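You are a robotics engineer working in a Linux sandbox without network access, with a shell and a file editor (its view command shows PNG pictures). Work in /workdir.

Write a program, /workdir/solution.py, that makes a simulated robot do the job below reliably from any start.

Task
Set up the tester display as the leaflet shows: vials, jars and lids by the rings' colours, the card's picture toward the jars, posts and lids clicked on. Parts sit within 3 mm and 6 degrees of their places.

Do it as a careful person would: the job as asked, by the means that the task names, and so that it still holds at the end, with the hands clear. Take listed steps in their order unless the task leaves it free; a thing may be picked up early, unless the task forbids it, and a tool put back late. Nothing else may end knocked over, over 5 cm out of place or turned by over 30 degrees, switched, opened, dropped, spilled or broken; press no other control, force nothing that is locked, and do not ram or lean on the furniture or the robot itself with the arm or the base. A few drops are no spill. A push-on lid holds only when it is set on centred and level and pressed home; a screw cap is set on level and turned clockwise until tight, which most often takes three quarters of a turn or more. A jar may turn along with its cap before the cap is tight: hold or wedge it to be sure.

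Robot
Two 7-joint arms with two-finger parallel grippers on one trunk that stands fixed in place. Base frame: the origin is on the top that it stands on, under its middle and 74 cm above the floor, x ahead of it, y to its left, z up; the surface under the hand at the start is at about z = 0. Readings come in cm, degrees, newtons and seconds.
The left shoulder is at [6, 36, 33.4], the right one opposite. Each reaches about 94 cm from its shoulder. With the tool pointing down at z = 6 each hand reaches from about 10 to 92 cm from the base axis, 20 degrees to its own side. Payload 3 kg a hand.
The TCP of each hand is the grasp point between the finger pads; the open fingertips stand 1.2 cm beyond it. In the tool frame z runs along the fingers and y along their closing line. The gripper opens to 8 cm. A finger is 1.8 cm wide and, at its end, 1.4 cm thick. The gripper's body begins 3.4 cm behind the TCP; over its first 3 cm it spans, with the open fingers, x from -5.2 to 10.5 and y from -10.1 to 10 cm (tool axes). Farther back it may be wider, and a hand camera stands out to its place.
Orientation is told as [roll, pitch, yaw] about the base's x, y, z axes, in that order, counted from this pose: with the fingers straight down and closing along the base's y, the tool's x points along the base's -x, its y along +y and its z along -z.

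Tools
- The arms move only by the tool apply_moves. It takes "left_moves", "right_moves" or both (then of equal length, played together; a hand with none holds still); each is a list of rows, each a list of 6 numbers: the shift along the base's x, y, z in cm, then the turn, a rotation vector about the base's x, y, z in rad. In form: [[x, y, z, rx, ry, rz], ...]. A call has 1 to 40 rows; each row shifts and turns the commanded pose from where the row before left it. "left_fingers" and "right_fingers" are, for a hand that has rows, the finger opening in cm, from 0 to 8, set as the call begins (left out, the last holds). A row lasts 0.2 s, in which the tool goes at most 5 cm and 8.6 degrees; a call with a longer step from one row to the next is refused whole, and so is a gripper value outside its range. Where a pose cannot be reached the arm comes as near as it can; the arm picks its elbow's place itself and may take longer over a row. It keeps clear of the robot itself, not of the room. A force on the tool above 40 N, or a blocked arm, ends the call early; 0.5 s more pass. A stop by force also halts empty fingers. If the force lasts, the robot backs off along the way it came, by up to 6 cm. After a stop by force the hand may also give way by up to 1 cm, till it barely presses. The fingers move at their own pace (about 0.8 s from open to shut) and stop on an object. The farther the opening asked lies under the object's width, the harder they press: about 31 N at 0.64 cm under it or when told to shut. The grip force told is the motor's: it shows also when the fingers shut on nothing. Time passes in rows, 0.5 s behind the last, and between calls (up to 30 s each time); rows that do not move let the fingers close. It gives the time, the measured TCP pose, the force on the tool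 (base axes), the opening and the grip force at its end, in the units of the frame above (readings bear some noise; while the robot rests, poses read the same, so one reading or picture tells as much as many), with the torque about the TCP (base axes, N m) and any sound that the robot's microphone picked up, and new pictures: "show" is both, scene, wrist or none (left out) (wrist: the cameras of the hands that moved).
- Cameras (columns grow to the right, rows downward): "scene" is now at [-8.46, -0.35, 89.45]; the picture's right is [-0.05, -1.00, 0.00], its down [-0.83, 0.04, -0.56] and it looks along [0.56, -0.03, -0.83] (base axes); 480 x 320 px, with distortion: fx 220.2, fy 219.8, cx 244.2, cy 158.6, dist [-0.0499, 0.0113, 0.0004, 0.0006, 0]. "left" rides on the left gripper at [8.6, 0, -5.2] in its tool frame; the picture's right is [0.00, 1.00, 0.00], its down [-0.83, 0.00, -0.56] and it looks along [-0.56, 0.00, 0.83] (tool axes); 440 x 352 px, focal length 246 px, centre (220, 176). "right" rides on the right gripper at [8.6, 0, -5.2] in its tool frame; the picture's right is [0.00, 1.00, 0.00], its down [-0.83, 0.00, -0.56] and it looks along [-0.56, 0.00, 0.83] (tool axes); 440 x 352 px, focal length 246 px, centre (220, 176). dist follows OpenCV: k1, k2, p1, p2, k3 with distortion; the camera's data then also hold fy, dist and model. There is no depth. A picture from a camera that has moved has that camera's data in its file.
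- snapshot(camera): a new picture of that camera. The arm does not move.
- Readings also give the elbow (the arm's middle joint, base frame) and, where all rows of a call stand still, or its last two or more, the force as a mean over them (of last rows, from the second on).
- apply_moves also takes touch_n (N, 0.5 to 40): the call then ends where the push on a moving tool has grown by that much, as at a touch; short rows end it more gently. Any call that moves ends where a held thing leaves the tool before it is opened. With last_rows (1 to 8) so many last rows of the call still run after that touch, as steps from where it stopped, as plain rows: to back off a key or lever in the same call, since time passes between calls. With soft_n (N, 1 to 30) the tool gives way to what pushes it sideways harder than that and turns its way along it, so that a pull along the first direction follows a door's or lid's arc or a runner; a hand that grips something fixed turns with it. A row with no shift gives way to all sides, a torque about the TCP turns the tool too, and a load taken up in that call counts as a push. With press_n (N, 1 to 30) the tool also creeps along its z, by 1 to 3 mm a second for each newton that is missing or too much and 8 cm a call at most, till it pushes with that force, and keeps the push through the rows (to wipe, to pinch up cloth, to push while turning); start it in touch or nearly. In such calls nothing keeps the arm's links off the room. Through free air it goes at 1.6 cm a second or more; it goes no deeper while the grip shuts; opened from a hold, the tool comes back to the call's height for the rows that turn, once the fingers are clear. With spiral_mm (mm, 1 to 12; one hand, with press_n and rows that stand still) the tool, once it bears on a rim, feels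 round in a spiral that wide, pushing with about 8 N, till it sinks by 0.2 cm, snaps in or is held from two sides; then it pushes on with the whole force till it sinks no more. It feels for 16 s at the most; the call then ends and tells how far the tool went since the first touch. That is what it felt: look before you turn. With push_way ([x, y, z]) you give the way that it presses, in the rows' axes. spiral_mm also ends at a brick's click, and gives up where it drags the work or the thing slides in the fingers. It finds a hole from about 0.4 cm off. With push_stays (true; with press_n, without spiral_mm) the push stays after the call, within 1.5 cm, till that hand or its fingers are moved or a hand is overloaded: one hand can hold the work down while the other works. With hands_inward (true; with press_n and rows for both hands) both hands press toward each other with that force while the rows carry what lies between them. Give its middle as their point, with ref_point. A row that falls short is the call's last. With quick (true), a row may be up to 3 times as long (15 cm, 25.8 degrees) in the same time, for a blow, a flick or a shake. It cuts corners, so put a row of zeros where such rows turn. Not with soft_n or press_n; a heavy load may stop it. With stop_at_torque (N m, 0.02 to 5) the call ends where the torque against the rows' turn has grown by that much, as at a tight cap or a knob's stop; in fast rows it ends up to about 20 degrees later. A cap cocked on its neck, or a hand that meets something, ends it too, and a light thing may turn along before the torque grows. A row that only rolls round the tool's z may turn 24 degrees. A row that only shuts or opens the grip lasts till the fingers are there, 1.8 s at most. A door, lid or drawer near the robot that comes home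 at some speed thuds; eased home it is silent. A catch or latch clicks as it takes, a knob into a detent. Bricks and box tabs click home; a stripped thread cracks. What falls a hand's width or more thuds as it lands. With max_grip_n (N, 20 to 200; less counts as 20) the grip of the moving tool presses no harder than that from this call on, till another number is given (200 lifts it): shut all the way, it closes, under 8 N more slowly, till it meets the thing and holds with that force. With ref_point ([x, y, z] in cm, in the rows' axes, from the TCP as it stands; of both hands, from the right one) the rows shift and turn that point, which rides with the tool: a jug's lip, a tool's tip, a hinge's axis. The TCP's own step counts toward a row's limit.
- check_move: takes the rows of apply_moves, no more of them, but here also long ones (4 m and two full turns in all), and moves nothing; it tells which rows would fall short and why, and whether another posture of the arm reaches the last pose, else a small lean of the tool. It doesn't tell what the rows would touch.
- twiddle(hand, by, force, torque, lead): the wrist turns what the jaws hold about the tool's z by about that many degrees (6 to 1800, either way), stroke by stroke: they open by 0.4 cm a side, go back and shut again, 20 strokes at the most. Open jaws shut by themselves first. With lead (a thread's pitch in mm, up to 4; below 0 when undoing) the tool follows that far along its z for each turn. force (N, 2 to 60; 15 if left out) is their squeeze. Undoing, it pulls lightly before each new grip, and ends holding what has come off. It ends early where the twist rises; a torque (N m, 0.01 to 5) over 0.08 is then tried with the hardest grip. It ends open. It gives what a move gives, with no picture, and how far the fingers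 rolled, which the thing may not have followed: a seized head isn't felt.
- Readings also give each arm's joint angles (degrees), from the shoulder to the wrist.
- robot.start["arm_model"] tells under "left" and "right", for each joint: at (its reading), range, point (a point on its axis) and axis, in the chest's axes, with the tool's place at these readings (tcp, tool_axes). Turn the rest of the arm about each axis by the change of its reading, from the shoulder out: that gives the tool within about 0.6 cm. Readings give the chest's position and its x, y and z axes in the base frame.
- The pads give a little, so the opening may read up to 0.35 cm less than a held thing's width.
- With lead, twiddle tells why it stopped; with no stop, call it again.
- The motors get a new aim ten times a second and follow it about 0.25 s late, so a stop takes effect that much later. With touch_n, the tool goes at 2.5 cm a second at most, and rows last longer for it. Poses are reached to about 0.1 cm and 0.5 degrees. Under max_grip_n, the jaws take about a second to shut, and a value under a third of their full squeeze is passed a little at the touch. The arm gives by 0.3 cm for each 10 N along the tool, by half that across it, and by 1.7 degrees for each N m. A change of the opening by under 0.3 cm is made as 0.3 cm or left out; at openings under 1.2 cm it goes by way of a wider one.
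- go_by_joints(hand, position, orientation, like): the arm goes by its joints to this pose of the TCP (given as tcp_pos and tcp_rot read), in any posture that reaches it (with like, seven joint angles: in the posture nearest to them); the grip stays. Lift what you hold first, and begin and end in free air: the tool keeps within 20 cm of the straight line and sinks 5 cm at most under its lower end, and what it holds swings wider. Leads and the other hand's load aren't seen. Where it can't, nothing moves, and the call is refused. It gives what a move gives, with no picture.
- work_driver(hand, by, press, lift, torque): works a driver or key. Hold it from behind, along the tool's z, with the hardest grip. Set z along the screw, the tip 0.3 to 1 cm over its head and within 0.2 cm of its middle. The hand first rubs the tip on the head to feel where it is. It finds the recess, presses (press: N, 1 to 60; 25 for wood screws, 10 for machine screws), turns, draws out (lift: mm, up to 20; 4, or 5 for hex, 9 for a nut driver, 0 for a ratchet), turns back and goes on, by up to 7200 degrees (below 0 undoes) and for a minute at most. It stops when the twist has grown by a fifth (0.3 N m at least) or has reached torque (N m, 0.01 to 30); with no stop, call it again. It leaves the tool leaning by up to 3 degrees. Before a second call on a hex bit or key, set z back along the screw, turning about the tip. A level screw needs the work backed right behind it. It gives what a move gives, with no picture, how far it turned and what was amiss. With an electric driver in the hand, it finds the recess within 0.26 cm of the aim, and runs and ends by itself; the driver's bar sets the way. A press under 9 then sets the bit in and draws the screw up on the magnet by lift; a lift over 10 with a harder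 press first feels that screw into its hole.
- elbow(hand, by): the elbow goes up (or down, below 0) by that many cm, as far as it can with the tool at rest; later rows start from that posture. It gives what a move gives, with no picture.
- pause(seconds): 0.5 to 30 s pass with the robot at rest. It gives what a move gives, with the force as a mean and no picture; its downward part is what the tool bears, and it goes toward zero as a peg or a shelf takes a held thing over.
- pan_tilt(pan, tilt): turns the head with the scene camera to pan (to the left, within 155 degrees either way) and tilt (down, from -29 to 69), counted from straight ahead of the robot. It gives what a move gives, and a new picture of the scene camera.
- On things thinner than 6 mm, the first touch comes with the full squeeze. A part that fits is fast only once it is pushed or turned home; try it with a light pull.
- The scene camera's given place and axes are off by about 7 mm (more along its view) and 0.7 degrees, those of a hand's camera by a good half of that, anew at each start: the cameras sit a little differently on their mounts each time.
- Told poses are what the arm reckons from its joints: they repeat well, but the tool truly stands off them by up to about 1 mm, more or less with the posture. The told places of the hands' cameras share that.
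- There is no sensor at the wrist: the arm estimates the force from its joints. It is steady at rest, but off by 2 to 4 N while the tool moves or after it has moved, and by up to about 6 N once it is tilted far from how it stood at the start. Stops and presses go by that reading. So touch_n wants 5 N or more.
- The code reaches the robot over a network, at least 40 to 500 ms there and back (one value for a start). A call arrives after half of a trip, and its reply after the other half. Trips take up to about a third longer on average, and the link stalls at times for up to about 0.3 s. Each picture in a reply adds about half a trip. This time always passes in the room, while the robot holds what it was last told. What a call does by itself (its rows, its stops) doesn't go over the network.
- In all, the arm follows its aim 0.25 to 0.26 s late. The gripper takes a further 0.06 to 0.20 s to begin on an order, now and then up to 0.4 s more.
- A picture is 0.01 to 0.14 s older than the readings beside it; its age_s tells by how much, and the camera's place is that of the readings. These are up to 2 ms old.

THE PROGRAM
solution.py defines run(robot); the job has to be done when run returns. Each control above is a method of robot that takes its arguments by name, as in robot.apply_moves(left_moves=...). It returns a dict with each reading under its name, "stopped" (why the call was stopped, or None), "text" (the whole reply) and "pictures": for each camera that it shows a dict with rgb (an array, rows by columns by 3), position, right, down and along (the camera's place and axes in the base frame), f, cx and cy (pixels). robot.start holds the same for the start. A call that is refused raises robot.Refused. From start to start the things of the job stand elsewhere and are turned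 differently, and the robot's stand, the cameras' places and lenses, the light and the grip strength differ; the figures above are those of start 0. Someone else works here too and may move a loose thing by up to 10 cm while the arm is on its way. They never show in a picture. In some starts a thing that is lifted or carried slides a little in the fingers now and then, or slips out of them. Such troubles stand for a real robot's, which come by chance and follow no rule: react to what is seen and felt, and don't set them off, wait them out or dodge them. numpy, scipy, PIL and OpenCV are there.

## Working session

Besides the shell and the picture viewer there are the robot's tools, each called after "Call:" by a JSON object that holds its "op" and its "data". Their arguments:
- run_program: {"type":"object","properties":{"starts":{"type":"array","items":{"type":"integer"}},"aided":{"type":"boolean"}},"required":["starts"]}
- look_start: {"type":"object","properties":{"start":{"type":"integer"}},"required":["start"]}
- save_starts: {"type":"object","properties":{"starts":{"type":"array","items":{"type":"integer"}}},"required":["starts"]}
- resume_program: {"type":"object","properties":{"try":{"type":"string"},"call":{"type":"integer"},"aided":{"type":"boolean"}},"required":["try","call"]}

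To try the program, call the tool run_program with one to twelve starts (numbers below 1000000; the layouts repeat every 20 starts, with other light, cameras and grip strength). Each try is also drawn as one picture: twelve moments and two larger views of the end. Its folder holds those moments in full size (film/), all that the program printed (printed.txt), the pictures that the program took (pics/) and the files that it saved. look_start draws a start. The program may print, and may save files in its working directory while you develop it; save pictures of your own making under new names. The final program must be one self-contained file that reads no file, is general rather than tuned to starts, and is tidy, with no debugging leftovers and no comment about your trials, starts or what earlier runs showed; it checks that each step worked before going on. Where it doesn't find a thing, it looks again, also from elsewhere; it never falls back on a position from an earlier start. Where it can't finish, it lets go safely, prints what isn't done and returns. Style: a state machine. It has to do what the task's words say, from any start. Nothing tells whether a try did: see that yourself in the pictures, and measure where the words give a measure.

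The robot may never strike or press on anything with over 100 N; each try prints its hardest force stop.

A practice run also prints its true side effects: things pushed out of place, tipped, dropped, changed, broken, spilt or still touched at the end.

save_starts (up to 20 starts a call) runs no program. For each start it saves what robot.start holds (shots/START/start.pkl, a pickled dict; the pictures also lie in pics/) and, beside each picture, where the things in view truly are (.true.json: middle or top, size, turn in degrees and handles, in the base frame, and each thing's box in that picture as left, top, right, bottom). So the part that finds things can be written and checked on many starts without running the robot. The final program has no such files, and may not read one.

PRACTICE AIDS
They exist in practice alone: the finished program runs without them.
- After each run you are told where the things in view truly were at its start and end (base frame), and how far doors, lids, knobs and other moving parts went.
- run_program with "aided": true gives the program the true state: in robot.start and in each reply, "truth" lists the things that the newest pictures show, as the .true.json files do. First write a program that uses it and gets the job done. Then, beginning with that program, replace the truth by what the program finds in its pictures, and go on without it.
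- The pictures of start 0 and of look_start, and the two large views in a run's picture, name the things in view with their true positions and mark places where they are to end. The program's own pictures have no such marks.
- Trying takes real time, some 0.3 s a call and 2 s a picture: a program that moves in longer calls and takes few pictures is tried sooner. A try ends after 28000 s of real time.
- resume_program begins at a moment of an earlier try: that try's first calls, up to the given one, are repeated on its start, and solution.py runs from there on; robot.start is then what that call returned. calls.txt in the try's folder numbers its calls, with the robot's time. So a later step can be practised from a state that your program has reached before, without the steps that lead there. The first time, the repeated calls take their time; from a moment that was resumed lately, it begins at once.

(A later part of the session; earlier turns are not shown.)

Call:
{"op": "run_program", "data": {"starts": [52,63,64,65,66,67,68,69,70,71,72,73]}}

```text
start 52: the program ran to its end; ended at 896 s after 465 calls; force stops 0; side effects: none; picture: runs/030_start52/film.png
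truly, at the start (base frame, cm): display plinth middle [51.7, -0.9, 1.3], turned 151.0 degrees; display riser middle [48.3, -32.4, 2.6], turned -107.0 degrees; header card middle [35.8, -33.1, 4.8], turned 90.0 degrees; pink serum vial middle [66.0, -26.5, 3.2], turned 172.0 degrees; pink cream jar middle [61.3, 18.3, 2.2], turned -124.0 degrees; teal serum vial middle [60.5, -38.7, 3.8], turned 93.0 degrees; teal cream jar middle [59.0, 27.7, 2.2], turned 90.0 degrees; orange serum vial middle [57.5, -24.5, 3.8], turned 90.0 degrees; orange cream jar middle [50.6, 17.0, 2.2], turned -1.0 degrees; purple serum vial middle [62.4, -33.6, 3.8], turned -101.0 degrees; purple cream jar middle [52.0, 27.7, 2.2], turned 90.0 degrees; card post middle [41.0, 35.5, 4.6], turned 90.0 degrees; card post middle [52.0, 35.5, 4.6], turned 90.0 degrees; pink jar lid middle [38.0, 27.7, 1.3], turned 90.0 degrees; teal jar lid middle [37.4, 19.5, 1.3], turned 63.0 degrees; orange jar lid middle [45.0, 27.7, 1.3], turned 90.0 degrees
truly, at the end (base frame, cm): display plinth middle [51.7, -0.9, 1.3], turned 152.0 degrees; display riser middle [51.1, -2.1, 3.4], turned 152.0 degrees; header card middle [48.3, -7.1, 11.8], turned 152.0 degrees; pink serum vial middle [58.8, -6.2, 7.4], turned -172.0 degrees; pink cream jar middle [61.9, -0.3, 3.0], turned -140.0 degrees; teal serum vial middle [53.7, -3.5, 7.4], turned 154.0 degrees; teal cream jar middle [56.8, 2.5, 3.0], turned 72.0 degrees; orange serum vial middle [48.6, -0.7, 7.4], turned 76.0 degrees; orange cream jar middle [51.7, 5.3, 3.0], turned -31.0 degrees; purple serum vial middle [43.4, 2.0, 7.4], turned -56.0 degrees; purple cream jar middle [46.6, 8.0, 3.0], turned 72.0 degrees; card post middle [42.1, -3.9, 5.4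], turned 152.0 degrees; card post middle [54.5, -10.5, 5.4], turned -29.0 degrees; pink jar lid middle [61.9, -0.3, 4.5], turned 60.0 degrees; teal jar lid middle [56.8, 2.5, 4.5], turned 39.0 degrees; orange jar lid middle [51.7, 5.3, 4.5], turned 75.0 degrees
post: set
post: set
riser: set
card: set
pink vial: set
orange vial: set
purple vial: set
teal vial: set
orange jar: set
purple jar: set
pink jar: set
teal jar: set
purple lid: set
teal lid: set
pink lid: set
orange lid: set
The display is set up.
calls 465 pics 108 sim 896s real 1165s

start 63: the program ran to its end; ended at 880 s after 468 calls; force stops 0; side effects: none; picture: runs/030_start63/film.png
truly, at the start (base frame, cm): display plinth middle [54.0, -6.2, 1.3], turned 177.0 degrees; display riser middle [49.1, -42.3, 2.6], turned 21.0 degrees; header card middle [35.8, -35.1, 4.8], turned 89.0 degrees; pink serum vial middle [65.7, -33.0, 3.2], turned 168.0 degrees; pink cream jar middle [58.8, 13.0, 2.2], turned 125.0 degrees; teal serum vial middle [67.4, -48.5, 3.2], turned 118.0 degrees; teal cream jar middle [67.2, 25.3, 1.6], turned -176.0 degrees; orange serum vial middle [54.2, -29.6, 3.8], turned 10.0 degrees; orange cream jar middle [51.4, 13.3, 2.2], turned -147.0 degrees; purple serum vial middle [66.1, -42.4, 3.2], turned -77.0 degrees; purple cream jar middle [52.0, 22.7, 2.2], turned 90.0 degrees; card post middle [41.0, 30.5, 4.6], turned 90.0 degrees; card post middle [52.0, 30.5, 4.6], turned 90.0 degrees; pink jar lid middle [38.0, 22.7, 1.3], turned 90.0 degrees; teal jar lid middle [38.0, 15.5, 1.3], turned 90.0 degrees; orange jar lid middle [45.0, 22.7, 1.3], turned 90.0 degrees
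truly, at the end (base frame, cm): display plinth middle [54.0, -6.5, 1.3], turned 176.0 degrees; display riser middle [53.8, -7.9, 3.4], turned 176.0 degrees; header card middle [53.6, -13.5, 11.8], turned 176.0 degrees; pink serum vial middle [62.4, -8.5, 7.4], turned -162.0 degrees; pink cream jar middle [63.0, -1.5, 3.0], turned 121.0 degrees; teal serum vial middle [56.8, -8.1, 7.4], turned 163.0 degrees; teal cream jar middle [57.2, -1.2, 3.0], turned 154.0 degrees; orange serum vial middle [50.9, -7.6, 7.4], turned -11.0 degrees; orange cream jar middle [51.4, -0.8, 3.0], turned -161.0 degrees; purple serum vial middle [45.1, -7.2, 7.4], turned -47.0 degrees; purple cream jar middle [45.6, -0.4, 3.0], turned 66.0 degrees; card post middle [46.5, -13.1, 5.4], turned 176.0 degrees; card post middle [60.5, -14.0, 5.4], turned 176.0 degrees; pink jar lid middle [63.0, -1.5, 4.5], turned 57.0 degrees; teal jar lid middle [57.2, -1.2, 4.5], turned 149.0 degrees; orange jar lid middle [51.4, -0.8, 4.5], turned 62.0 degrees
post: set
post: set
riser: set
card: set
orange vial: set
pink vial: set
purple vial: set
teal vial: set
purple jar: set
grasp (pink jar): the left hand was stopped: stopped in row 4 (left hand): the held thing left the tool; the commanded pose is now the measured one
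pink jar: set
orange jar: set
teal jar: set
purple lid: set
orange lid: set
teal lid: set
pink lid: set
The display is set up.
calls 468 pics 111 sim 880s real 1148s

start 64: the program ran to its end; ended at 789 s after 450 calls; force stops 1, the hardest at 40 N; side effects: none; picture: runs/030_start64/film.png
truly, at the start (base frame, cm): display plinth middle [54.3, -6.2, 1.3], turned 170.0 degrees; display riser middle [48.9, -32.8, 2.6], turned -99.0 degrees; header card middle [35.8, -38.0, 4.8], turned 92.0 degrees; pink serum vial middle [67.3, -27.6, 3.2], turned 4.0 degrees; pink cream jar middle [67.6, 11.1, 1.6], turned -6.0 degrees; teal serum vial middle [54.3, -48.0, 3.8], turned 68.0 degrees; teal cream jar middle [64.5, 21.8, 1.9], turned -22.0 degrees; orange serum vial middle [58.3, -28.5, 3.8], turned -167.0 degrees; orange cream jar middle [52.0, 15.5, 2.2], turned 90.0 degrees; purple serum vial middle [66.6, -43.5, 1.1], turned -90.0 degrees; purple cream jar middle [52.0, 22.7, 2.2], turned 90.0 degrees; card post middle [41.0, 30.5, 4.6], turned 90.0 degrees; card post middle [52.0, 30.5, 4.6], turned 90.0 degrees; pink jar lid middle [38.0, 22.7, 1.3], turned 90.0 degrees; teal jar lid middle [38.8, 14.6, 1.3], turned 178.0 degrees; orange jar lid middle [45.0, 22.7, 1.3], turned 90.0 degrees
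truly, at the end (base frame, cm): display plinth middle [54.3, -6.2, 1.3], turned 170.0 degrees; display riser middle [54.0, -7.5, 3.4], turned 170.0 degrees; header card middle [53.0, -13.1, 11.8], turned 170.0 degrees; pink serum vial middle [62.5, -9.1, 7.4], turned 35.0 degrees; pink cream jar middle [63.8, -2.3, 3.0], turned -20.0 degrees; teal serum vial middle [56.9, -8.1, 7.4], turned 113.0 degrees; teal cream jar middle [58.2, -1.3, 3.0], turned -95.0 degrees; orange serum vial middle [51.2, -6.9, 7.4], turned 148.0 degrees; orange cream jar middle [52.3, -0.3, 3.0], turned 105.0 degrees; purple serum vial middle [45.5, -5.9, 7.4], turned -78.0 degrees; purple cream jar middle [46.7, 0.7, 3.0], turned 59.0 degrees; card post middle [46.2, -11.9, 5.4], turned 170.0 degrees; card post middle [60.0, -14.4, 5.4], turned 170.0 degrees; pink jar lid middle [63.8, -2.3, 4.5], turned 60.0 degrees; teal jar lid middle [58.2, -1.3, 4.5], turned 163.0 degrees; orange jar lid middle [52.3, -0.3, 4.5], turned 75.0 degrees
post: set
post: set
riser: set
card: set
purple vial: set
pink vial: set
orange vial: set
teal vial: set
purple jar: set
orange jar: set
pink jar: set
teal jar: set
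purple lid: set
teal lid: set
pink lid: set
orange lid: set
The display is set up.
calls 450 pics 106 sim 789s real 1100s

start 65: the program ran to its end; ended at 900 s after 462 calls; force stops 0; side effects: none; picture: runs/030_start65/film.png
truly, at the start (base frame, cm): display plinth middle [49.4, 10.5, 1.3], turned 176.0 degrees; display riser middle [65.5, -15.6, 2.4], turned -100.0 degrees; header card middle [36.2, -22.5, 4.8], turned 90.0 degrees; pink serum vial middle [53.6, -21.1, 3.8], turned 64.0 degrees; pink cream jar middle [67.1, 35.5, 1.6], turned 4.0 degrees; teal serum vial middle [52.7, -30.4, 3.8], turned 130.0 degrees; teal cream jar middle [60.8, 38.6, 2.2], turned 43.0 degrees; orange serum vial middle [54.1, -14.2, 3.8], turned 113.0 degrees; orange cream jar middle [52.0, 30.5, 2.2], turned 90.0 degrees; purple serum vial middle [58.0, -25.3, 3.8], turned 90.0 degrees; purple cream jar middle [52.0, 37.7, 2.2], turned 90.0 degrees; card post middle [41.0, 45.5, 4.6], turned 90.0 degrees; card post middle [52.0, 45.5, 4.6], turned 90.0 degrees; pink jar lid middle [38.0, 37.7, 1.3], turned 90.0 degrees; teal jar lid middle [38.0, 30.5, 1.3], turned 90.0 degrees; orange jar lid middle [45.0, 37.7, 1.3], turned 90.0 degrees
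truly, at the end (base frame, cm): display plinth middle [49.4, 10.5, 1.3], turned 176.0 degrees; display riser middle [49.3, 9.1, 3.4], turned 176.0 degrees; header card middle [48.9, 3.4, 11.8], turned 176.0 degrees; pink serum vial middle [58.0, 8.5, 7.4], turned 108.0 degrees; pink cream jar middle [58.5, 15.3, 3.0], turned -72.0 degrees; teal serum vial middle [52.1, 8.9, 7.4], turned 115.0 degrees; teal cream jar middle [52.7, 15.7, 3.0], turned 13.0 degrees; orange serum vial middle [46.4, 9.4, 7.4], turned 128.0 degrees; orange cream jar middle [46.9, 16.2, 3.0], turned 79.0 degrees; purple serum vial middle [40.6, 9.8, 7.4], turned 90.0 degrees; purple cream jar middle [41.0, 16.5, 3.0], turned 75.0 degrees; card post middle [55.8, 2.9, 5.4], turned 175.0 degrees; card post middle [41.8, 3.9, 5.4], turned -4.0 degrees; pink jar lid middle [58.5, 15.3, 4.5], turned 135.0 degrees; teal jar lid middle [52.7, 15.7, 4.5], turned 90.0 degrees; orange jar lid middle [46.9, 16.2, 4.5], turned 120.0 degrees
post: set
post: set
riser: set
card: set
orange vial: set
pink vial: set
purple vial: set
teal vial: set
orange jar: set
teal jar: set
approach (pink jar): it is not where it was
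pink jar: set
purple jar: set
orange lid: set
purple lid: set
pink lid: set
teal lid: set
The display is set up.
calls 462 pics 110 sim 900s real 1138s

start 66: the program ran to its end; ended at 824 s after 455 calls; force stops 0; side effects: none; picture: runs/030_start66/film.png
truly, at the start (base frame, cm): display plinth middle [55.5, 8.9, 1.3], turned 166.0 degrees; display riser middle [46.5, -22.5, 2.6], turned 90.0 degrees; header card middle [36.2, -22.5, 4.8], turned 90.0 degrees; pink serum vial middle [54.1, -20.8, 3.8], turned -142.0 degrees; pink cream jar middle [58.8, 30.9, 2.2], turned -173.0 degrees; teal serum vial middle [62.1, -27.1, 3.8], turned 103.0 degrees; teal cream jar middle [68.4, 35.5, 1.6], turned 37.0 degrees; orange serum vial middle [54.4, -12.6, 3.8], turned -8.0 degrees; orange cream jar middle [52.7, 31.2, 2.2], turned 93.0 degrees; purple serum vial middle [58.0, -25.3, 3.8], turned 90.0 degrees; purple cream jar middle [52.4, 38.4, 2.2], turned 93.0 degrees; card post middle [40.9, 45.6, 4.6], turned 93.0 degrees; card post middle [51.9, 46.2, 4.6], turned 93.0 degrees; pink jar lid middle [38.4, 37.6, 1.3], turned 93.0 degrees; teal jar lid middle [38.8, 30.4, 1.3], turned 93.0 degrees; orange jar lid middle [45.4, 38.0, 1.3], turned 93.0 degrees
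truly, at the end (base frame, cm): display plinth middle [55.5, 8.9, 1.3], turned 166.0 degrees; display riser middle [55.1, 7.6, 3.4], turned 165.0 degrees; header card middle [53.7, 2.0, 11.8], turned 166.0 degrees; pink serum vial middle [63.6, 5.4, 7.4], turned -98.0 degrees; pink cream jar middle [65.3, 12.0, 3.0], turned -173.0 degrees; teal serum vial middle [58.0, 6.9, 7.4], turned 162.0 degrees; teal cream jar middle [59.6, 13.5, 3.0], turned 34.0 degrees; orange serum vial middle [52.4, 8.4, 7.4], turned 21.0 degrees; orange cream jar middle [54.0, 14.9, 3.0], turned 63.0 degrees; purple serum vial middle [46.8, 9.8, 7.4], turned 45.0 degrees; purple cream jar middle [48.4, 16.3, 3.0], turned 78.0 degrees; card post middle [46.9, 3.8, 5.4], turned 166.0 degrees; card post middle [60.5, 0.3, 5.4], turned -14.0 degrees; pink jar lid middle [65.3, 12.0, 4.5], turned 108.0 degrees; teal jar lid middle [59.6, 13.5, 4.5], turned 80.0 degrees; orange jar lid middle [54.0, 14.9, 4.5], turned 80.0 degrees
post: set
post: set
approach (riser): it has been moved
riser: set
card: set
orange vial: set
pink vial: set
purple vial: set
teal vial: set
purple jar: set
orange jar: set
pink jar: set
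teal jar: set
purple lid: set
teal lid: set
orange lid: set
pink lid: set
The display is set up.
calls 455 pics 108 sim 824s real 1086s

start 67: the program ran to its end; ended at 1115 s after 608 calls; force stops 0; side effects: none; picture: runs/030_start67/film.png
truly, at the start (base frame, cm): display plinth middle [52.7, 0.0, 1.3], turned -167.0 degrees; display riser middle [42.6, -34.5, 2.6], turned -84.0 degrees; header card middle [36.2, -32.5, 4.8], turned 90.0 degrees; pink serum vial middle [53.8, -28.5, 3.8], turned 37.0 degrees; pink cream jar middle [68.5, 16.4, 1.6], turned 53.0 degrees; teal serum vial middle [67.5, -35.6, 3.2], turned 11.0 degrees; teal cream jar middle [59.0, 27.7, 2.2], turned 90.0 degrees; orange serum vial middle [58.5, -26.4, 3.8], turned -74.0 degrees; orange cream jar middle [52.0, 20.5, 2.2], turned 90.0 degrees; purple serum vial middle [54.5, -34.7, 3.8], turned -103.0 degrees; purple cream jar middle [50.0, 28.2, 2.2], turned 39.0 degrees; card post middle [41.0, 35.5, 4.6], turned 90.0 degrees; card post middle [52.0, 35.5, 4.6], turned 90.0 degrees; pink jar lid middle [38.0, 27.7, 1.3], turned 90.0 degrees; teal jar lid middle [38.0, 20.5, 1.3], turned 90.0 degrees; orange jar lid middle [43.7, 27.8, 1.3], turned -13.0 degrees
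truly, at the end (base frame, cm): display plinth middle [52.7, 0.0, 1.3], turned -167.0 degrees; display riser middle [53.0, -1.3, 3.4], turned 13.0 degrees; header card middle [54.3, -6.8, 11.8], turned -167.0 degrees; pink serum vial middle [61.4, 0.6, 7.4], turned -22.0 degrees; pink cream jar middle [60.0, 7.4, 3.0], turned 39.0 degrees; teal serum vial middle [55.8, -0.6, 7.4], turned 40.0 degrees; teal cream jar middle [54.3, 6.0, 3.0], turned 61.0 degrees; orange serum vial middle [50.2, -1.9, 7.4], turned -87.0 degrees; orange cream jar middle [48.7, 4.7, 3.0], turned 75.0 degrees; purple serum vial middle [44.5, -3.2, 7.4], turned -73.0 degrees; purple cream jar middle [43.0, 3.5, 3.0], turned 9.0 degrees; card post middle [47.5, -8.5, 5.4], turned 13.0 degrees; card post middle [61.1, -5.3, 5.4], turned 13.0 degrees; pink jar lid middle [60.0, 7.4, 4.5], turned 60.0 degrees; teal jar lid middle [54.3, 6.0, 4.5], turned -165.0 degrees; orange jar lid middle [48.7, 4.7, 4.5], turned 59.0 degrees
post: set
post: set
grasp (riser): the right hand was stopped: stopped in row 4 (right hand): the held thing left the tool; the commanded pose is now the measured one
riser: set
card: set
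purple vial: set
pink vial: set
orange vial: set
teal vial: set
orange jar: set
teal jar: set
purple jar: set
pink jar: set
carry (purple lid): the left hand was stopped: stopped in row 3 (left hand): the held thing left the tool; the commanded pose is now the measured one
pink lid: set
orange lid: set
approach (purple lid): it is not where it was
teal lid: set
find_stopover (purple lid): it is not where it was
approach (purple lid): it is not where it was
find_stopover (purple lid): it is not where it was
approach (purple lid): it is not where it was
find_stopover (purple lid): it is not where it was
find_stopover (purple lid): no grip is free and in reach
find_stopover (purple lid): no grip is free and in reach
find_stopover (purple lid): no grip is free and in reach
Not done: purple lid
calls 608 pics 143 sim 1115s real 1534s

start 68: the program ran to its end; ended at 834 s after 456 calls; force stops 0; side effects: none; picture: runs/030_start68/film.png
truly, at the start (base frame, cm): display plinth middle [45.0, -1.8, 1.3], turned 88.0 degrees; display riser middle [43.5, -27.1, 2.6], turned 76.0 degrees; header card middle [36.2, -32.5, 4.8], turned 90.0 degrees; pink serum vial middle [66.8, -30.1, 1.1], turned -88.0 degrees; pink cream jar middle [59.9, 21.3, 2.2], turned -148.0 degrees; teal serum vial middle [58.0, -44.5, 3.8], turned 60.0 degrees; teal cream jar middle [61.1, 28.3, 2.2], turned 89.0 degrees; orange serum vial middle [66.8, -24.9, 3.2], turned -35.0 degrees; orange cream jar middle [51.4, 19.8, 2.2], turned 90.0 degrees; purple serum vial middle [66.9, -35.0, 3.2], turned 129.0 degrees; purple cream jar middle [55.6, 27.0, 2.2], turned 90.0 degrees; card post middle [40.4, 34.8, 4.6], turned 90.0 degrees; card post middle [51.4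, 34.8, 4.6], turned 90.0 degrees; pink jar lid middle [38.6, 25.1, 1.3], turned -159.0 degrees; teal jar lid middle [37.9, 18.3, 1.3], turned -116.0 degrees; orange jar lid middle [44.4, 27.0, 1.3], turned 90.0 degrees
truly, at the end (base frame, cm): display plinth middle [44.9, -1.7, 1.3], turned 88.0 degrees; display riser middle [43.5, -1.6, 3.4], turned 88.0 degrees; header card middle [37.8, -1.4, 11.8], turned 88.0 degrees; pink cream jar middle [50.0, -10.7, 3.0], turned -171.0 degrees; teal serum vial middle [43.5, -4.5, 7.4], turned 104.0 degrees; teal cream jar middle [50.2, -4.9, 3.0], turned 64.0 degrees; orange serum vial middle [43.7, 1.3, 7.4], turned -7.0 degrees; orange cream jar middle [50.5, 1.0, 3.0], turned 75.0 degrees; purple serum vial middle [43.9, 7.1, 7.4], turned 173.0 degrees; purple cream jar middle [50.8, 6.7, 3.0], turned 53.0 degrees; card post middle [38.1, 5.6, 5.4], turned 88.0 degrees; card post middle [37.5, -8.4, 5.4], turned 88.0 degrees; pink jar lid middle [50.0, -10.7, 4.5], turned 108.0 degrees; teal jar lid middle [50.2, -4.9, 4.5], turned -176.0 degrees; orange jar lid middle [50.5, 1.0, 4.5], turned 61.0 degrees; purple jar lid middle [50.8, 6.7, 4.5], turned 60.0 degrees
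post: set
post: set
riser: set
card: set
pink vial: set
orange vial: set
purple vial: set
teal vial: set
orange jar: set
purple jar: set
pink jar: set
teal jar: set
purple lid: set
teal lid: set
pink lid: set
orange lid: set
The display is set up.
calls 456 pics 108 sim 834s real 1124s

start 69: the program ran to its end; ended at 475 s after 251 calls; force stops 0; side effects: none; picture: runs/030_start69/film.png
truly, at the start (base frame, cm): display plinth middle [51.3, 8.3, 1.3], turned 87.0 degrees; display riser middle [44.5, -22.5, 2.6], turned -71.0 degrees; header card middle [36.2, -22.5, 4.8], turned 90.0 degrees; pink serum vial middle [57.0, -19.3, 3.8], turned -134.0 degrees; pink cream jar middle [64.1, 26.1, 1.9], turned -37.0 degrees; teal serum vial middle [59.1, -39.0, 1.1], turned 3.0 degrees; teal cream jar middle [59.0, 37.7, 2.2], turned 90.0 degrees; orange serum vial middle [61.8, -14.9, 3.8], turned -94.0 degrees; orange cream jar middle [53.1, 26.9, 2.2], turned 50.0 degrees; purple serum vial middle [65.5, -26.2, 3.2], turned 147.0 degrees; purple cream jar middle [52.0, 37.7, 2.2], turned 90.0 degrees; card post middle [41.0, 45.5, 4.6], turned 90.0 degrees; card post middle [52.0, 45.5, 4.6], turned 90.0 degrees; pink jar lid middle [38.0, 37.7, 1.3], turned 90.0 degrees; teal jar lid middle [38.0, 30.5, 1.3], turned 90.0 degrees; orange jar lid middle [45.1, 35.6, 1.3], turned -13.0 degrees
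truly, at the end (base frame, cm): display plinth middle [49.0, 9.8, 1.3], turned 94.0 degrees; display riser middle [47.7, 9.7, 3.4], turned -86.0 degrees; header card middle [45.6, 8.3, 4.9], turned 94.0 degrees; pink serum vial middle [57.3, -19.4, 3.8], turned -134.0 degrees; pink cream jar middle [64.1, 26.1, 1.9], turned -37.0 degrees; teal serum vial middle [59.1, -39.0, 1.1], turned 3.0 degrees; teal cream jar middle [59.0, 37.7, 2.2], turned 90.0 degrees; orange serum vial middle [62.1, -15.0, 3.8], turned -94.0 degrees; orange cream jar middle [53.1, 26.9, 2.2], turned 50.0 degrees; purple serum vial middle [65.5, -26.2, 3.2], turned 147.0 degrees; purple cream jar middle [52.0, 37.7, 2.2], turned 90.0 degrees; card post middle [41.4, 16.3, 5.4], turned 93.0 degrees; card post middle [42.4, 2.3, 5.4], turned 94.0 degrees; pink jar lid middle [38.0, 37.7, 1.3], turned 90.0 degrees; teal jar lid middle [38.0, 30.5, 1.3], turned 90.0 degrees; orange jar lid middle [45.1, 35.6, 1.3], turned -12.0 degrees
align (post): the left hand was stopped: stopped in row 4 (left hand): the force on the tool changed by as much as was asked; the commanded pose now lies on the row's line, as far along as the tool got
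post: set
post: set
riser: set
verify (card): it does not sit in its place
align (card): the display is not seen where it stood
align (card): the display is not seen where it stood
put_back (card): there is nothing under it to stand on
put_back (card): there is nothing under it to stand on
put_back (card): there is nothing under it to stand on
put_back (card): there is nothing under it to stand on
Not done: card, pink vial, teal vial, orange vial, purple vial, pink jar, teal jar, orange jar, purple jar, pink lid, teal lid, orange lid, purple lid
calls 251 pics 66 sim 475s real 687s

start 70: the program ran to its end; ended at 736 s after 450 calls; force stops 0; side effects: none; picture: runs/030_start70/film.png
truly, at the start (base frame, cm): display plinth middle [56.3, -2.3, 1.3], turned -85.0 degrees; display riser middle [46.0, -31.7, 2.6], turned 88.0 degrees; header card middle [35.7, -31.5, 4.8], turned 88.0 degrees; pink serum vial middle [67.3, -27.6, 3.2], turned -117.0 degrees; pink cream jar middle [61.0, 18.0, 2.2], turned 57.0 degrees; teal serum vial middle [52.7, -38.1, 3.8], turned -3.0 degrees; teal cream jar middle [67.7, 22.7, 1.6], turned -143.0 degrees; orange serum vial middle [61.2, -24.3, 3.8], turned 119.0 degrees; orange cream jar middle [52.0, 20.5, 2.2], turned 90.0 degrees; purple serum vial middle [66.0, -36.7, 3.2], turned 115.0 degrees; purple cream jar middle [54.1, 26.6, 2.2], turned 178.0 degrees; card post middle [41.0, 35.5, 4.6], turned 90.0 degrees; card post middle [52.0, 35.5, 4.6], turned 90.0 degrees; pink jar lid middle [38.0, 27.7, 1.3], turned 90.0 degrees; teal jar lid middle [38.0, 20.5, 1.3], turned 90.0 degrees; orange jar lid middle [45.0, 27.7, 1.3], turned 90.0 degrees
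truly, at the end (base frame, cm): display plinth middle [56.3, -2.3, 1.3], turned -85.0 degrees; display riser middle [57.7, -2.2, 3.4], turned 95.0 degrees; header card middle [63.6, -1.7, 11.8], turned -85.0 degrees; pink serum vial middle [56.9, 6.5, 7.4], turned -57.0 degrees; pink cream jar middle [50.1, 5.9, 3.0], turned 73.0 degrees; teal serum vial middle [57.4, 0.7, 7.4], turned 42.0 degrees; teal cream jar middle [50.6, 0.1, 3.0], turned -171.0 degrees; orange serum vial middle [57.9, -5.1, 7.4], turned 134.0 degrees; orange cream jar middle [51.2, -5.6, 3.0], turned 59.0 degrees; purple serum vial middle [58.4, -10.9, 7.4], turned 101.0 degrees; purple cream jar middle [51.6, -11.5, 3.0], turned 148.0 degrees; card post middle [62.7, 5.3, 5.4], turned 95.0 degrees; card post middle [64.0, -8.6, 5.4], turned 95.0 degrees; pink jar lid middle [50.1, 5.9, 4.5], turned 61.0 degrees; teal jar lid middle [50.6, 0.1, 4.5], turned 62.0 degrees; orange jar lid middle [51.2, -5.6, 4.5], turned 61.0 degrees
post: set
post: set
riser: set
card: set
teal vial: set
purple vial: set
pink vial: set
orange vial: set
purple jar: set
orange jar: set
teal jar: set
pink jar: set
purple lid: set
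pink lid: set
orange lid: set
teal lid: set
The display is set up.
calls 450 pics 110 sim 736s real 970s

start 71: the program ran to its end; ended at 815 s after 461 calls; force stops 0; side effects: none; picture: runs/030_start71/film.png
truly, at the start (base frame, cm): display plinth middle [52.1, -6.9, 1.3], turned 151.0 degrees; display riser middle [42.4, -34.0, 2.6], turned -85.0 degrees; header card middle [36.2, -37.5, 4.8], turned 90.0 degrees; pink serum vial middle [55.1, -33.4, 3.8], turned 84.0 degrees; pink cream jar middle [64.9, 20.2, 1.6], turned -37.0 degrees; teal serum vial middle [60.1, -49.4, 3.8], turned -54.0 degrees; teal cream jar middle [59.0, 22.7, 2.2], turned 90.0 degrees; orange serum vial middle [57.2, -27.2, 3.8], turned -109.0 degrees; orange cream jar middle [52.0, 15.5, 2.2], turned 90.0 degrees; purple serum vial middle [65.7, -38.5, 3.2], turned 116.0 degrees; purple cream jar middle [52.8, 24.5, 2.2], turned -142.0 degrees; card post middle [41.0, 30.5, 4.6], turned 90.0 degrees; card post middle [52.0, 30.5, 4.6], turned 90.0 degrees; pink jar lid middle [38.0, 22.7, 1.3], turned 90.0 degrees; teal jar lid middle [38.0, 15.5, 1.3], turned 90.0 degrees; orange jar lid middle [45.0, 22.7, 1.3], turned 90.0 degrees
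truly, at the end (base frame, cm): display plinth middle [52.2, -7.1, 1.3], turned 151.0 degrees; display riser middle [51.6, -8.3, 3.4], turned -29.0 degrees; header card middle [48.7, -13.2, 11.8], turned 151.0 degrees; pink serum vial middle [59.3, -12.5, 7.4], turned 159.0 degrees; pink cream jar middle [62.4, -6.4, 3.0], turned -52.0 degrees; teal serum vial middle [54.2, -9.6, 7.4], turned 6.0 degrees; teal cream jar middle [57.3, -3.7, 3.0], turned 104.0 degrees; orange serum vial middle [49.1, -6.9, 7.4], turned -19.0 degrees; orange cream jar middle [52.4, -0.9, 3.0], turned 76.0 degrees; purple serum vial middle [44.0, -4.1, 7.4], turned 178.0 degrees; purple cream jar middle [47.2, 1.9, 3.0], turned 173.0 degrees; card post middle [42.6, -9.9, 5.4], turned 151.0 degrees; card post middle [54.9, -16.7, 5.4], turned 151.0 degrees; pink jar lid middle [62.4, -6.4, 4.5], turned 60.0 degrees; teal jar lid middle [57.3, -3.7, 4.5], turned 75.0 degrees; orange jar lid middle [52.4, -0.9, 4.5], turned 90.0 degrees
post: set
post: set
riser: set
card: set
pink vial: set
purple vial: set
orange vial: set
teal vial: set
purple jar: set
orange jar: set
teal jar: set
pink jar: set
purple lid: set
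teal lid: set
pink lid: set
orange lid: set
The display is set up.
calls 461 pics 112 sim 815s real 1087s

start 72: the program ran to its end; ended at 938 s after 456 calls; force stops 0; side effects: none; picture: runs/030_start72/film.png
truly, at the start (base frame, cm): display plinth middle [51.7, -0.9, 1.3], turned 151.0 degrees; display riser middle [48.3, -32.4, 2.6], turned -107.0 degrees; header card middle [35.8, -33.1, 4.8], turned 90.0 degrees; pink serum vial middle [66.0, -26.5, 3.2], turned 172.0 degrees; pink cream jar middle [61.3, 18.3, 2.2], turned -124.0 degrees; teal serum vial middle [60.5, -38.7, 3.8], turned 93.0 degrees; teal cream jar middle [59.0, 27.7, 2.2], turned 90.0 degrees; orange serum vial middle [57.5, -24.5, 3.8], turned 90.0 degrees; orange cream jar middle [50.6, 17.0, 2.2], turned -1.0 degrees; purple serum vial middle [62.4, -33.6, 3.8], turned -101.0 degrees; purple cream jar middle [52.0, 27.7, 2.2], turned 90.0 degrees; card post middle [41.0, 35.5, 4.6], turned 90.0 degrees; card post middle [52.0, 35.5, 4.6], turned 90.0 degrees; pink jar lid middle [38.0, 27.7, 1.3], turned 90.0 degrees; teal jar lid middle [37.4, 19.5, 1.3], turned 63.0 degrees; orange jar lid middle [45.0, 27.7, 1.3], turned 90.0 degrees
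truly, at the end (base frame, cm): display plinth middle [51.6, -1.0, 1.3], turned 151.0 degrees; display riser middle [51.0, -2.3, 3.4], turned -29.0 degrees; header card middle [48.2, -7.2, 11.8], turned 151.0 degrees; pink serum vial middle [58.7, -6.4, 7.4], turned -173.0 degrees; pink cream jar middle [61.8, -0.4, 3.0], turned -154.0 degrees; teal serum vial middle [53.6, -3.6, 7.4], turned 153.0 degrees; teal cream jar middle [56.8, 2.4, 3.0], turned 60.0 degrees; orange serum vial middle [48.5, -0.8, 7.4], turned 135.0 degrees; orange cream jar middle [51.8, 5.1, 3.0], turned -31.0 degrees; purple serum vial middle [43.4, 1.9, 7.4], turned -54.0 degrees; purple cream jar middle [46.6, 7.9, 3.0], turned 135.0 degrees; card post middle [54.4, -10.6, 5.4], turned 151.0 degrees; card post middle [42.1, -3.9, 5.4], turned 151.0 degrees; pink jar lid middle [61.8, -0.4, 4.5], turned 57.0 degrees; teal jar lid middle [56.8, 2.4, 4.5], turned 48.0 degrees; orange jar lid middle [51.8, 5.1, 4.5], turned 144.0 degrees
post: set
post: set
riser: set
card: set
purple vial: set
pink vial: set
orange vial: set
teal vial: set
orange jar: set
purple jar: set
pink jar: set
teal jar: set
purple lid: set
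orange lid: set
teal lid: set
pink lid: set
The display is set up.
calls 456 pics 107 sim 938s real 1193s

start 73: the program ran to its end; ended at 824 s after 449 calls; force stops 0; side effects: none; picture: runs/030_start73/film.png
truly, at the start (base frame, cm): display plinth middle [57.3, 1.4, 1.3], turned 11.0 degrees; display riser middle [47.5, -28.0, 2.6], turned 108.0 degrees; header card middle [36.2, -32.5, 4.8], turned 90.0 degrees; pink serum vial middle [67.9, -29.2, 3.2], turned 75.0 degrees; pink cream jar middle [59.0, 20.5, 2.2], turned 90.0 degrees; teal serum vial middle [56.2, -48.5, 1.1], turned 2.0 degrees; teal cream jar middle [66.8, 16.7, 1.6], turned 86.0 degrees; orange serum vial middle [56.0, -22.1, 3.8], turned -75.0 degrees; orange cream jar middle [52.0, 20.5, 2.2], turned 90.0 degrees; purple serum vial middle [61.2, -35.8, 3.8], turned 7.0 degrees; purple cream jar middle [52.0, 27.7, 2.2], turned 90.0 degrees; card post middle [41.0, 35.5, 4.6], turned 90.0 degrees; card post middle [52.0, 35.5, 4.6], turned 90.0 degrees; pink jar lid middle [38.0, 27.7, 1.3], turned 90.0 degrees; teal jar lid middle [38.0, 20.5, 1.3], turned 90.0 degrees; orange jar lid middle [45.0, 27.7, 1.3], turned 90.0 degrees
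truly, at the end (base frame, cm): display plinth middle [57.3, 1.4, 1.3], turned 11.0 degrees; display riser middle [57.0, 2.7, 3.4], turned -169.0 degrees; header card middle [55.9, 8.3, 11.8], turned 11.0 degrees; pink serum vial middle [48.4, 1.0, 7.4], turned 105.0 degrees; pink cream jar middle [49.8, -5.7, 3.0], turned 46.0 degrees; teal serum vial middle [54.1, 2.1, 7.4], turned 117.0 degrees; teal cream jar middle [55.5, -4.6, 3.0], turned -50.0 degrees; orange serum vial middle [59.9, 3.2, 7.4], turned -59.0 degrees; orange cream jar middle [61.2, -3.5, 3.0], turned 60.0 degrees; purple serum vial middle [65.6, 4.3, 7.4], turned 34.0 degrees; purple cream jar middle [66.9, -2.3, 3.0], turned 72.0 degrees; card post middle [62.8, 9.7, 5.4], turned -169.0 degrees; card post middle [49.1, 7.0, 5.4], turned 11.0 degrees; pink jar lid middle [49.8, -5.7, 4.5], turned 61.0 degrees; teal jar lid middle [55.5, -4.6, 4.5], turned 45.0 degrees; orange jar lid middle [61.2, -3.5, 4.5], turned 57.0 degrees
post: set
post: set
riser: set
card: set
teal vial: set
purple vial: set
pink vial: set
orange vial: set
orange jar: set
purple jar: set
pink jar: set
teal jar: set
purple lid: set
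teal lid: set
pink lid: set
orange lid: set
The display is set up.
calls 449 pics 108 sim 824s real 1112s
```

```bash
cd /workdir/runs && grep -n "TROUBLE" 030_start67/log.txt | cut -c1-170; awk '/TROUBLE carry purple lid/{f=1} f' 030_start67/log.txt | grep "purple lid" | grep -v "==" | cut -c1-190 | head -70
```

```text
233:[122   213s r 270] !! TROUBLE grasp riser the right hand was stopped: stopped in row 4 (right hand): the held thing left the tool; the commanded pose is now the measu
731:[368   627s r 819] !! TROUBLE carry purple lid the left hand was stopped: stopped in row 3 (left hand): the held thing left the tool; the commanded pose is now the me
868:[433   741s r 963] !! TROUBLE approach purple lid it is not where it was
991:[510   874s r1100] !! TROUBLE find_stopover purple lid it is not where it was
1019:[525   896s r1120] !! TROUBLE approach purple lid it is not where it was
1048:[540   920s r1142] !! TROUBLE find_stopover purple lid it is not where it was
1070:[550   938s r1159] !! TROUBLE approach purple lid it is not where it was
1117:[580   983s r1196] !! TROUBLE find_stopover purple lid it is not where it was
1556:[595  1009s r1319] !! TROUBLE find_stopover purple lid no grip is free and in reach
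2004:[600  1044s r1427] !! TROUBLE find_stopover purple lid no grip is free and in reach
2452:[605  1080s r1511] !! TROUBLE find_stopover purple lid no grip is free and in reach
[368   627s r 819] !! TROUBLE carry purple lid the left hand was stopped: stopped in row 3 (left hand): the held thing left the tool; the commanded pose is now the measured one
[374   637s r 828]   find 90 purple lid q0.00 v0.00 
[380   646s r 837]   find 92 purple lid q0.73 v1.00 (45.43,5.64,5.35) y-132.9 t64.4
[380   646s r 837]   find 92 purple lid q0.74 v1.00 (45.26,5.79,5.33) y-43.9 t64.6
[380   646s r 842]   plan purple lid (45.43,5.64,5.35) y-52.4 t64.4 None 1.3s
[385   664s r 855]   match 93 purple lid q0.24 v0.61 (45.23,5.66,5.40) y-55.5 t68.1 d [-0.19  0.02  0.05]
[385   664s r 856]   find 93 purple lid q0.77 v0.84 (47.44,14.60,0.57) y-41.5 t61.5
[405   691s r 898]   plan purple lid (47.44,14.60,0.57) y-7.2 t61.5 None 2.0s
[410   705s r 911]   match 98 purple lid q0.32 v1.00 (47.69,14.81,0.39) y-3.7 t64.0 d [ 0.24  0.21 -0.18]
[410   705s r 912]   find 98 purple lid q0.86 v1.00 (48.35,15.01,0.81) y-103.3 t64.6
[412   709s r 915]   match 99 purple lid q0.24 v0.96 (48.24,14.41,0.81) y-23.5 t63.4 d [-0.1  -0.6  -0.01]
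[412   709s r 916]   find 99 purple lid q0.88 v1.00 (48.25,14.44,0.28) y-100.4 t31.8
[429   732s r 954]   plan purple lid (48.25,14.44,0.28) y-45.5 t31.8 ('left', (1.6, 3.76, 0.0, 0.0, 16, 0.0, 0.4), -95, -80, np.float64(3.38)) 0.9s
[429   732s r 955]   plan purple lid (48.25,14.44,0.28) y-45.5 t31.8 ('left', (1.6, 3.76, 0.0, 0.0, 16, 0.0, 0.4), -95, -80, np.float64(3.38)) 1.6s
[433   741s r 962]   match 103 purple lid q0.44 v1.00 (48.30,14.31,0.63) y-50.1 t22.0 d [ 0.05 -0.14  0.35]
[433   741s r 963]   find 103 purple lid q0.00 v0.00 
[433   741s r 963] !! TROUBLE approach purple lid it is not where it was
[438   751s r 973]   find 104 purple lid q0.00 v0.00 
[444   762s r 983]   find 106 purple lid q0.00 v0.00 
[449   771s r 989]   find 107 purple lid q0.00 v0.00 
[453   777s r 995]   find 108 purple lid q0.00 v0.00 
[458   785s r1001]   find 109 purple lid q0.00 v0.00 
[463   792s r1007]   find 110 purple lid q0.00 v0.00 
[467   796s r1011]   find 111 purple lid q0.00 v0.00 
[471   802s r1016]   find 112 purple lid q0.00 v0.00 
[476   812s r1024]   find 113 purple lid q0.00 v0.00 
[481   823s r1033]   find 114 purple lid q0.75 v1.00 (40.12,5.31,4.87) y-33.4 t67.6
[481   823s r1034]   find 114 purple lid q0.75 v1.00 (40.12,5.31,4.87) y-33.4 t67.6
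[481   823s r1036]   plan purple lid (40.12,5.31,4.87) y-34.7 t67.6 None 1.1s
[506   867s r1092]   plan purple lid (40.12,5.31,4.87) y-34.7 t67.6 None 1.0s
[506   867s r1093]   plan purple lid (40.12,5.31,4.87) y-34.7 t67.6 None 1.0s
[510   874s r1099]   match 120 purple lid q0.23 v1.00 (40.84,5.69,4.94) y-27.6 t64.6 d [0.72 0.38 0.07]
[510   874s r1100]   find 120 purple lid q0.00 v0.00 
[510   874s r1100] !! TROUBLE find_stopover purple lid it is not where it was
[515   880s r1104]   find 121 purple lid q0.00 v0.00 
[521   888s r1111]   find 123 purple lid q0.90 v1.00 (45.26,5.82,5.27) y-142.8 t64.1
[521   888s r1112]   find 123 purple lid q0.90 v1.00 (45.26,5.82,5.27) y-142.8 t64.1
[521   888s r1113]   plan purple lid (45.26,5.82,5.27) y-67.1 t64.1 ('left', (1.6, 3.76, 0.0, 0.0, 16, 0.0, 0.4), -129, -22, np.float64(6.57)) 0.9s
[521   888s r1114]   plan purple lid (45.26,5.82,5.27) y-67.1 t64.1 ('left', (1.6, 3.76, 0.0, 0.0, 16, 0.0, 0.4), -129, -22, np.float64(6.57)) 0.8s
[525   896s r1119]   match 124 purple lid q0.14 v1.00 (45.16,5.79,4.94) y-55.2 t66.6 d [-0.11 -0.04 -0.33]
[525   896s r1120]   find 124 purple lid q0.00 v0.00 
[525   896s r1120] !! TROUBLE approach purple lid it is not where it was
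[530   903s r1126]   find 125 purple lid q0.00 v0.00 
[536   913s r1134]   find 127 purple lid q0.71 v1.00 (44.13,6.28,5.50) y-113.3 t64.5
[536   913s r1135]   find 127 purple lid q0.71 v1.00 (44.13,6.28,5.50) y-113.3 t64.5
[536   913s r1135]   plan purple lid (44.13,6.28,5.50) y-45.6 t64.5 None 0.8s
[536   913s r1136]   plan purple lid (44.13,6.28,5.50) y-45.6 t64.5 None 0.8s
[540   920s r1141]   match 128 purple lid q0.17 v1.00 (44.85,6.10,5.49) y-47.0 t65.3 d [ 0.71 -0.17 -0.  ]
[540   920s r1142]   find 128 purple lid q0.00 v0.00 
[540   920s r1142] !! TROUBLE find_stopover purple lid it is not where it was
[545   925s r1147]   find 129 purple lid q0.72 v1.00 (42.67,4.56,5.66) y-66.3 t1.2
[545   925s r1147]   find 129 purple lid q0.00 v0.00 
[545   925s r1148]   plan purple lid (42.67,4.56,5.66) y-65.9 t1.2 ('right', (1.5, 3.76, 0.0, 0.0, 8, 0.0, 0.0), 159, 84, np.float64(3.3)) 0.8s
[545   925s r1149]   plan purple lid (42.67,4.56,5.66) y-65.9 t1.2 ('right', (1.5, 3.76, 0.0, 0.0, 8, 0.0, 0.0), 159, 84, np.float64(3.3)) 0.8s
[550   938s r1158]   match 130 purple lid q0.08 v1.00 (43.20,4.26,5.69) y-66.5 t2.5 d [ 0.53 -0.3   0.03]
[550   938s r1159]   find 130 purple lid q0.00 v0.00 
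[550   938s r1159] !! TROUBLE approach purple lid it is not where it was
[556   950s r1168]   find 131 purple lid q0.00 v0.00 
[562   958s r1175]   find 133 purple lid q0.00 v0.00 
[567   965s r1180]   find 134 purple lid q0.00 v0.00 
[571   970s r1184]   find 135 purple lid q0.00 v0.00 
[576   977s r1190]   find 136 purple lid q0.62 v1.00 (48.13,15.65,2.19) y-95.6 t76.6
[576   977s r1190]   find 136 purple lid q0.68 v1.00 (48.10,15.55,2.16) y-16.4 t81.1
[576   977s r1191]   plan purple lid (48.10,15.55,2.16) y-16.5 t81.1 None 0.4s
[576   977s r1191]   plan purple lid (48.10,15.55,2.16) y-16.5 t81.1 None 0.4s
[580   983s r1196]   match 137 purple lid q0.28 v1.00 (48.25,14.69,1.88) y-12.9 t84.1 d [ 0.15 -0.86 -0.27]
[580   983s r1196]   find 137 purple lid q0.00 v0.00 
[580   983s r1196] !! TROUBLE find_stopover purple lid it is not where it was
[585   993s r1204]   find 138 purple lid q0.00 v0.00 
[591  1001s r1210]   find 140 purple lid q0.87 v1.00 (29.04,17.03,2.09) y174.9 t62.9
```

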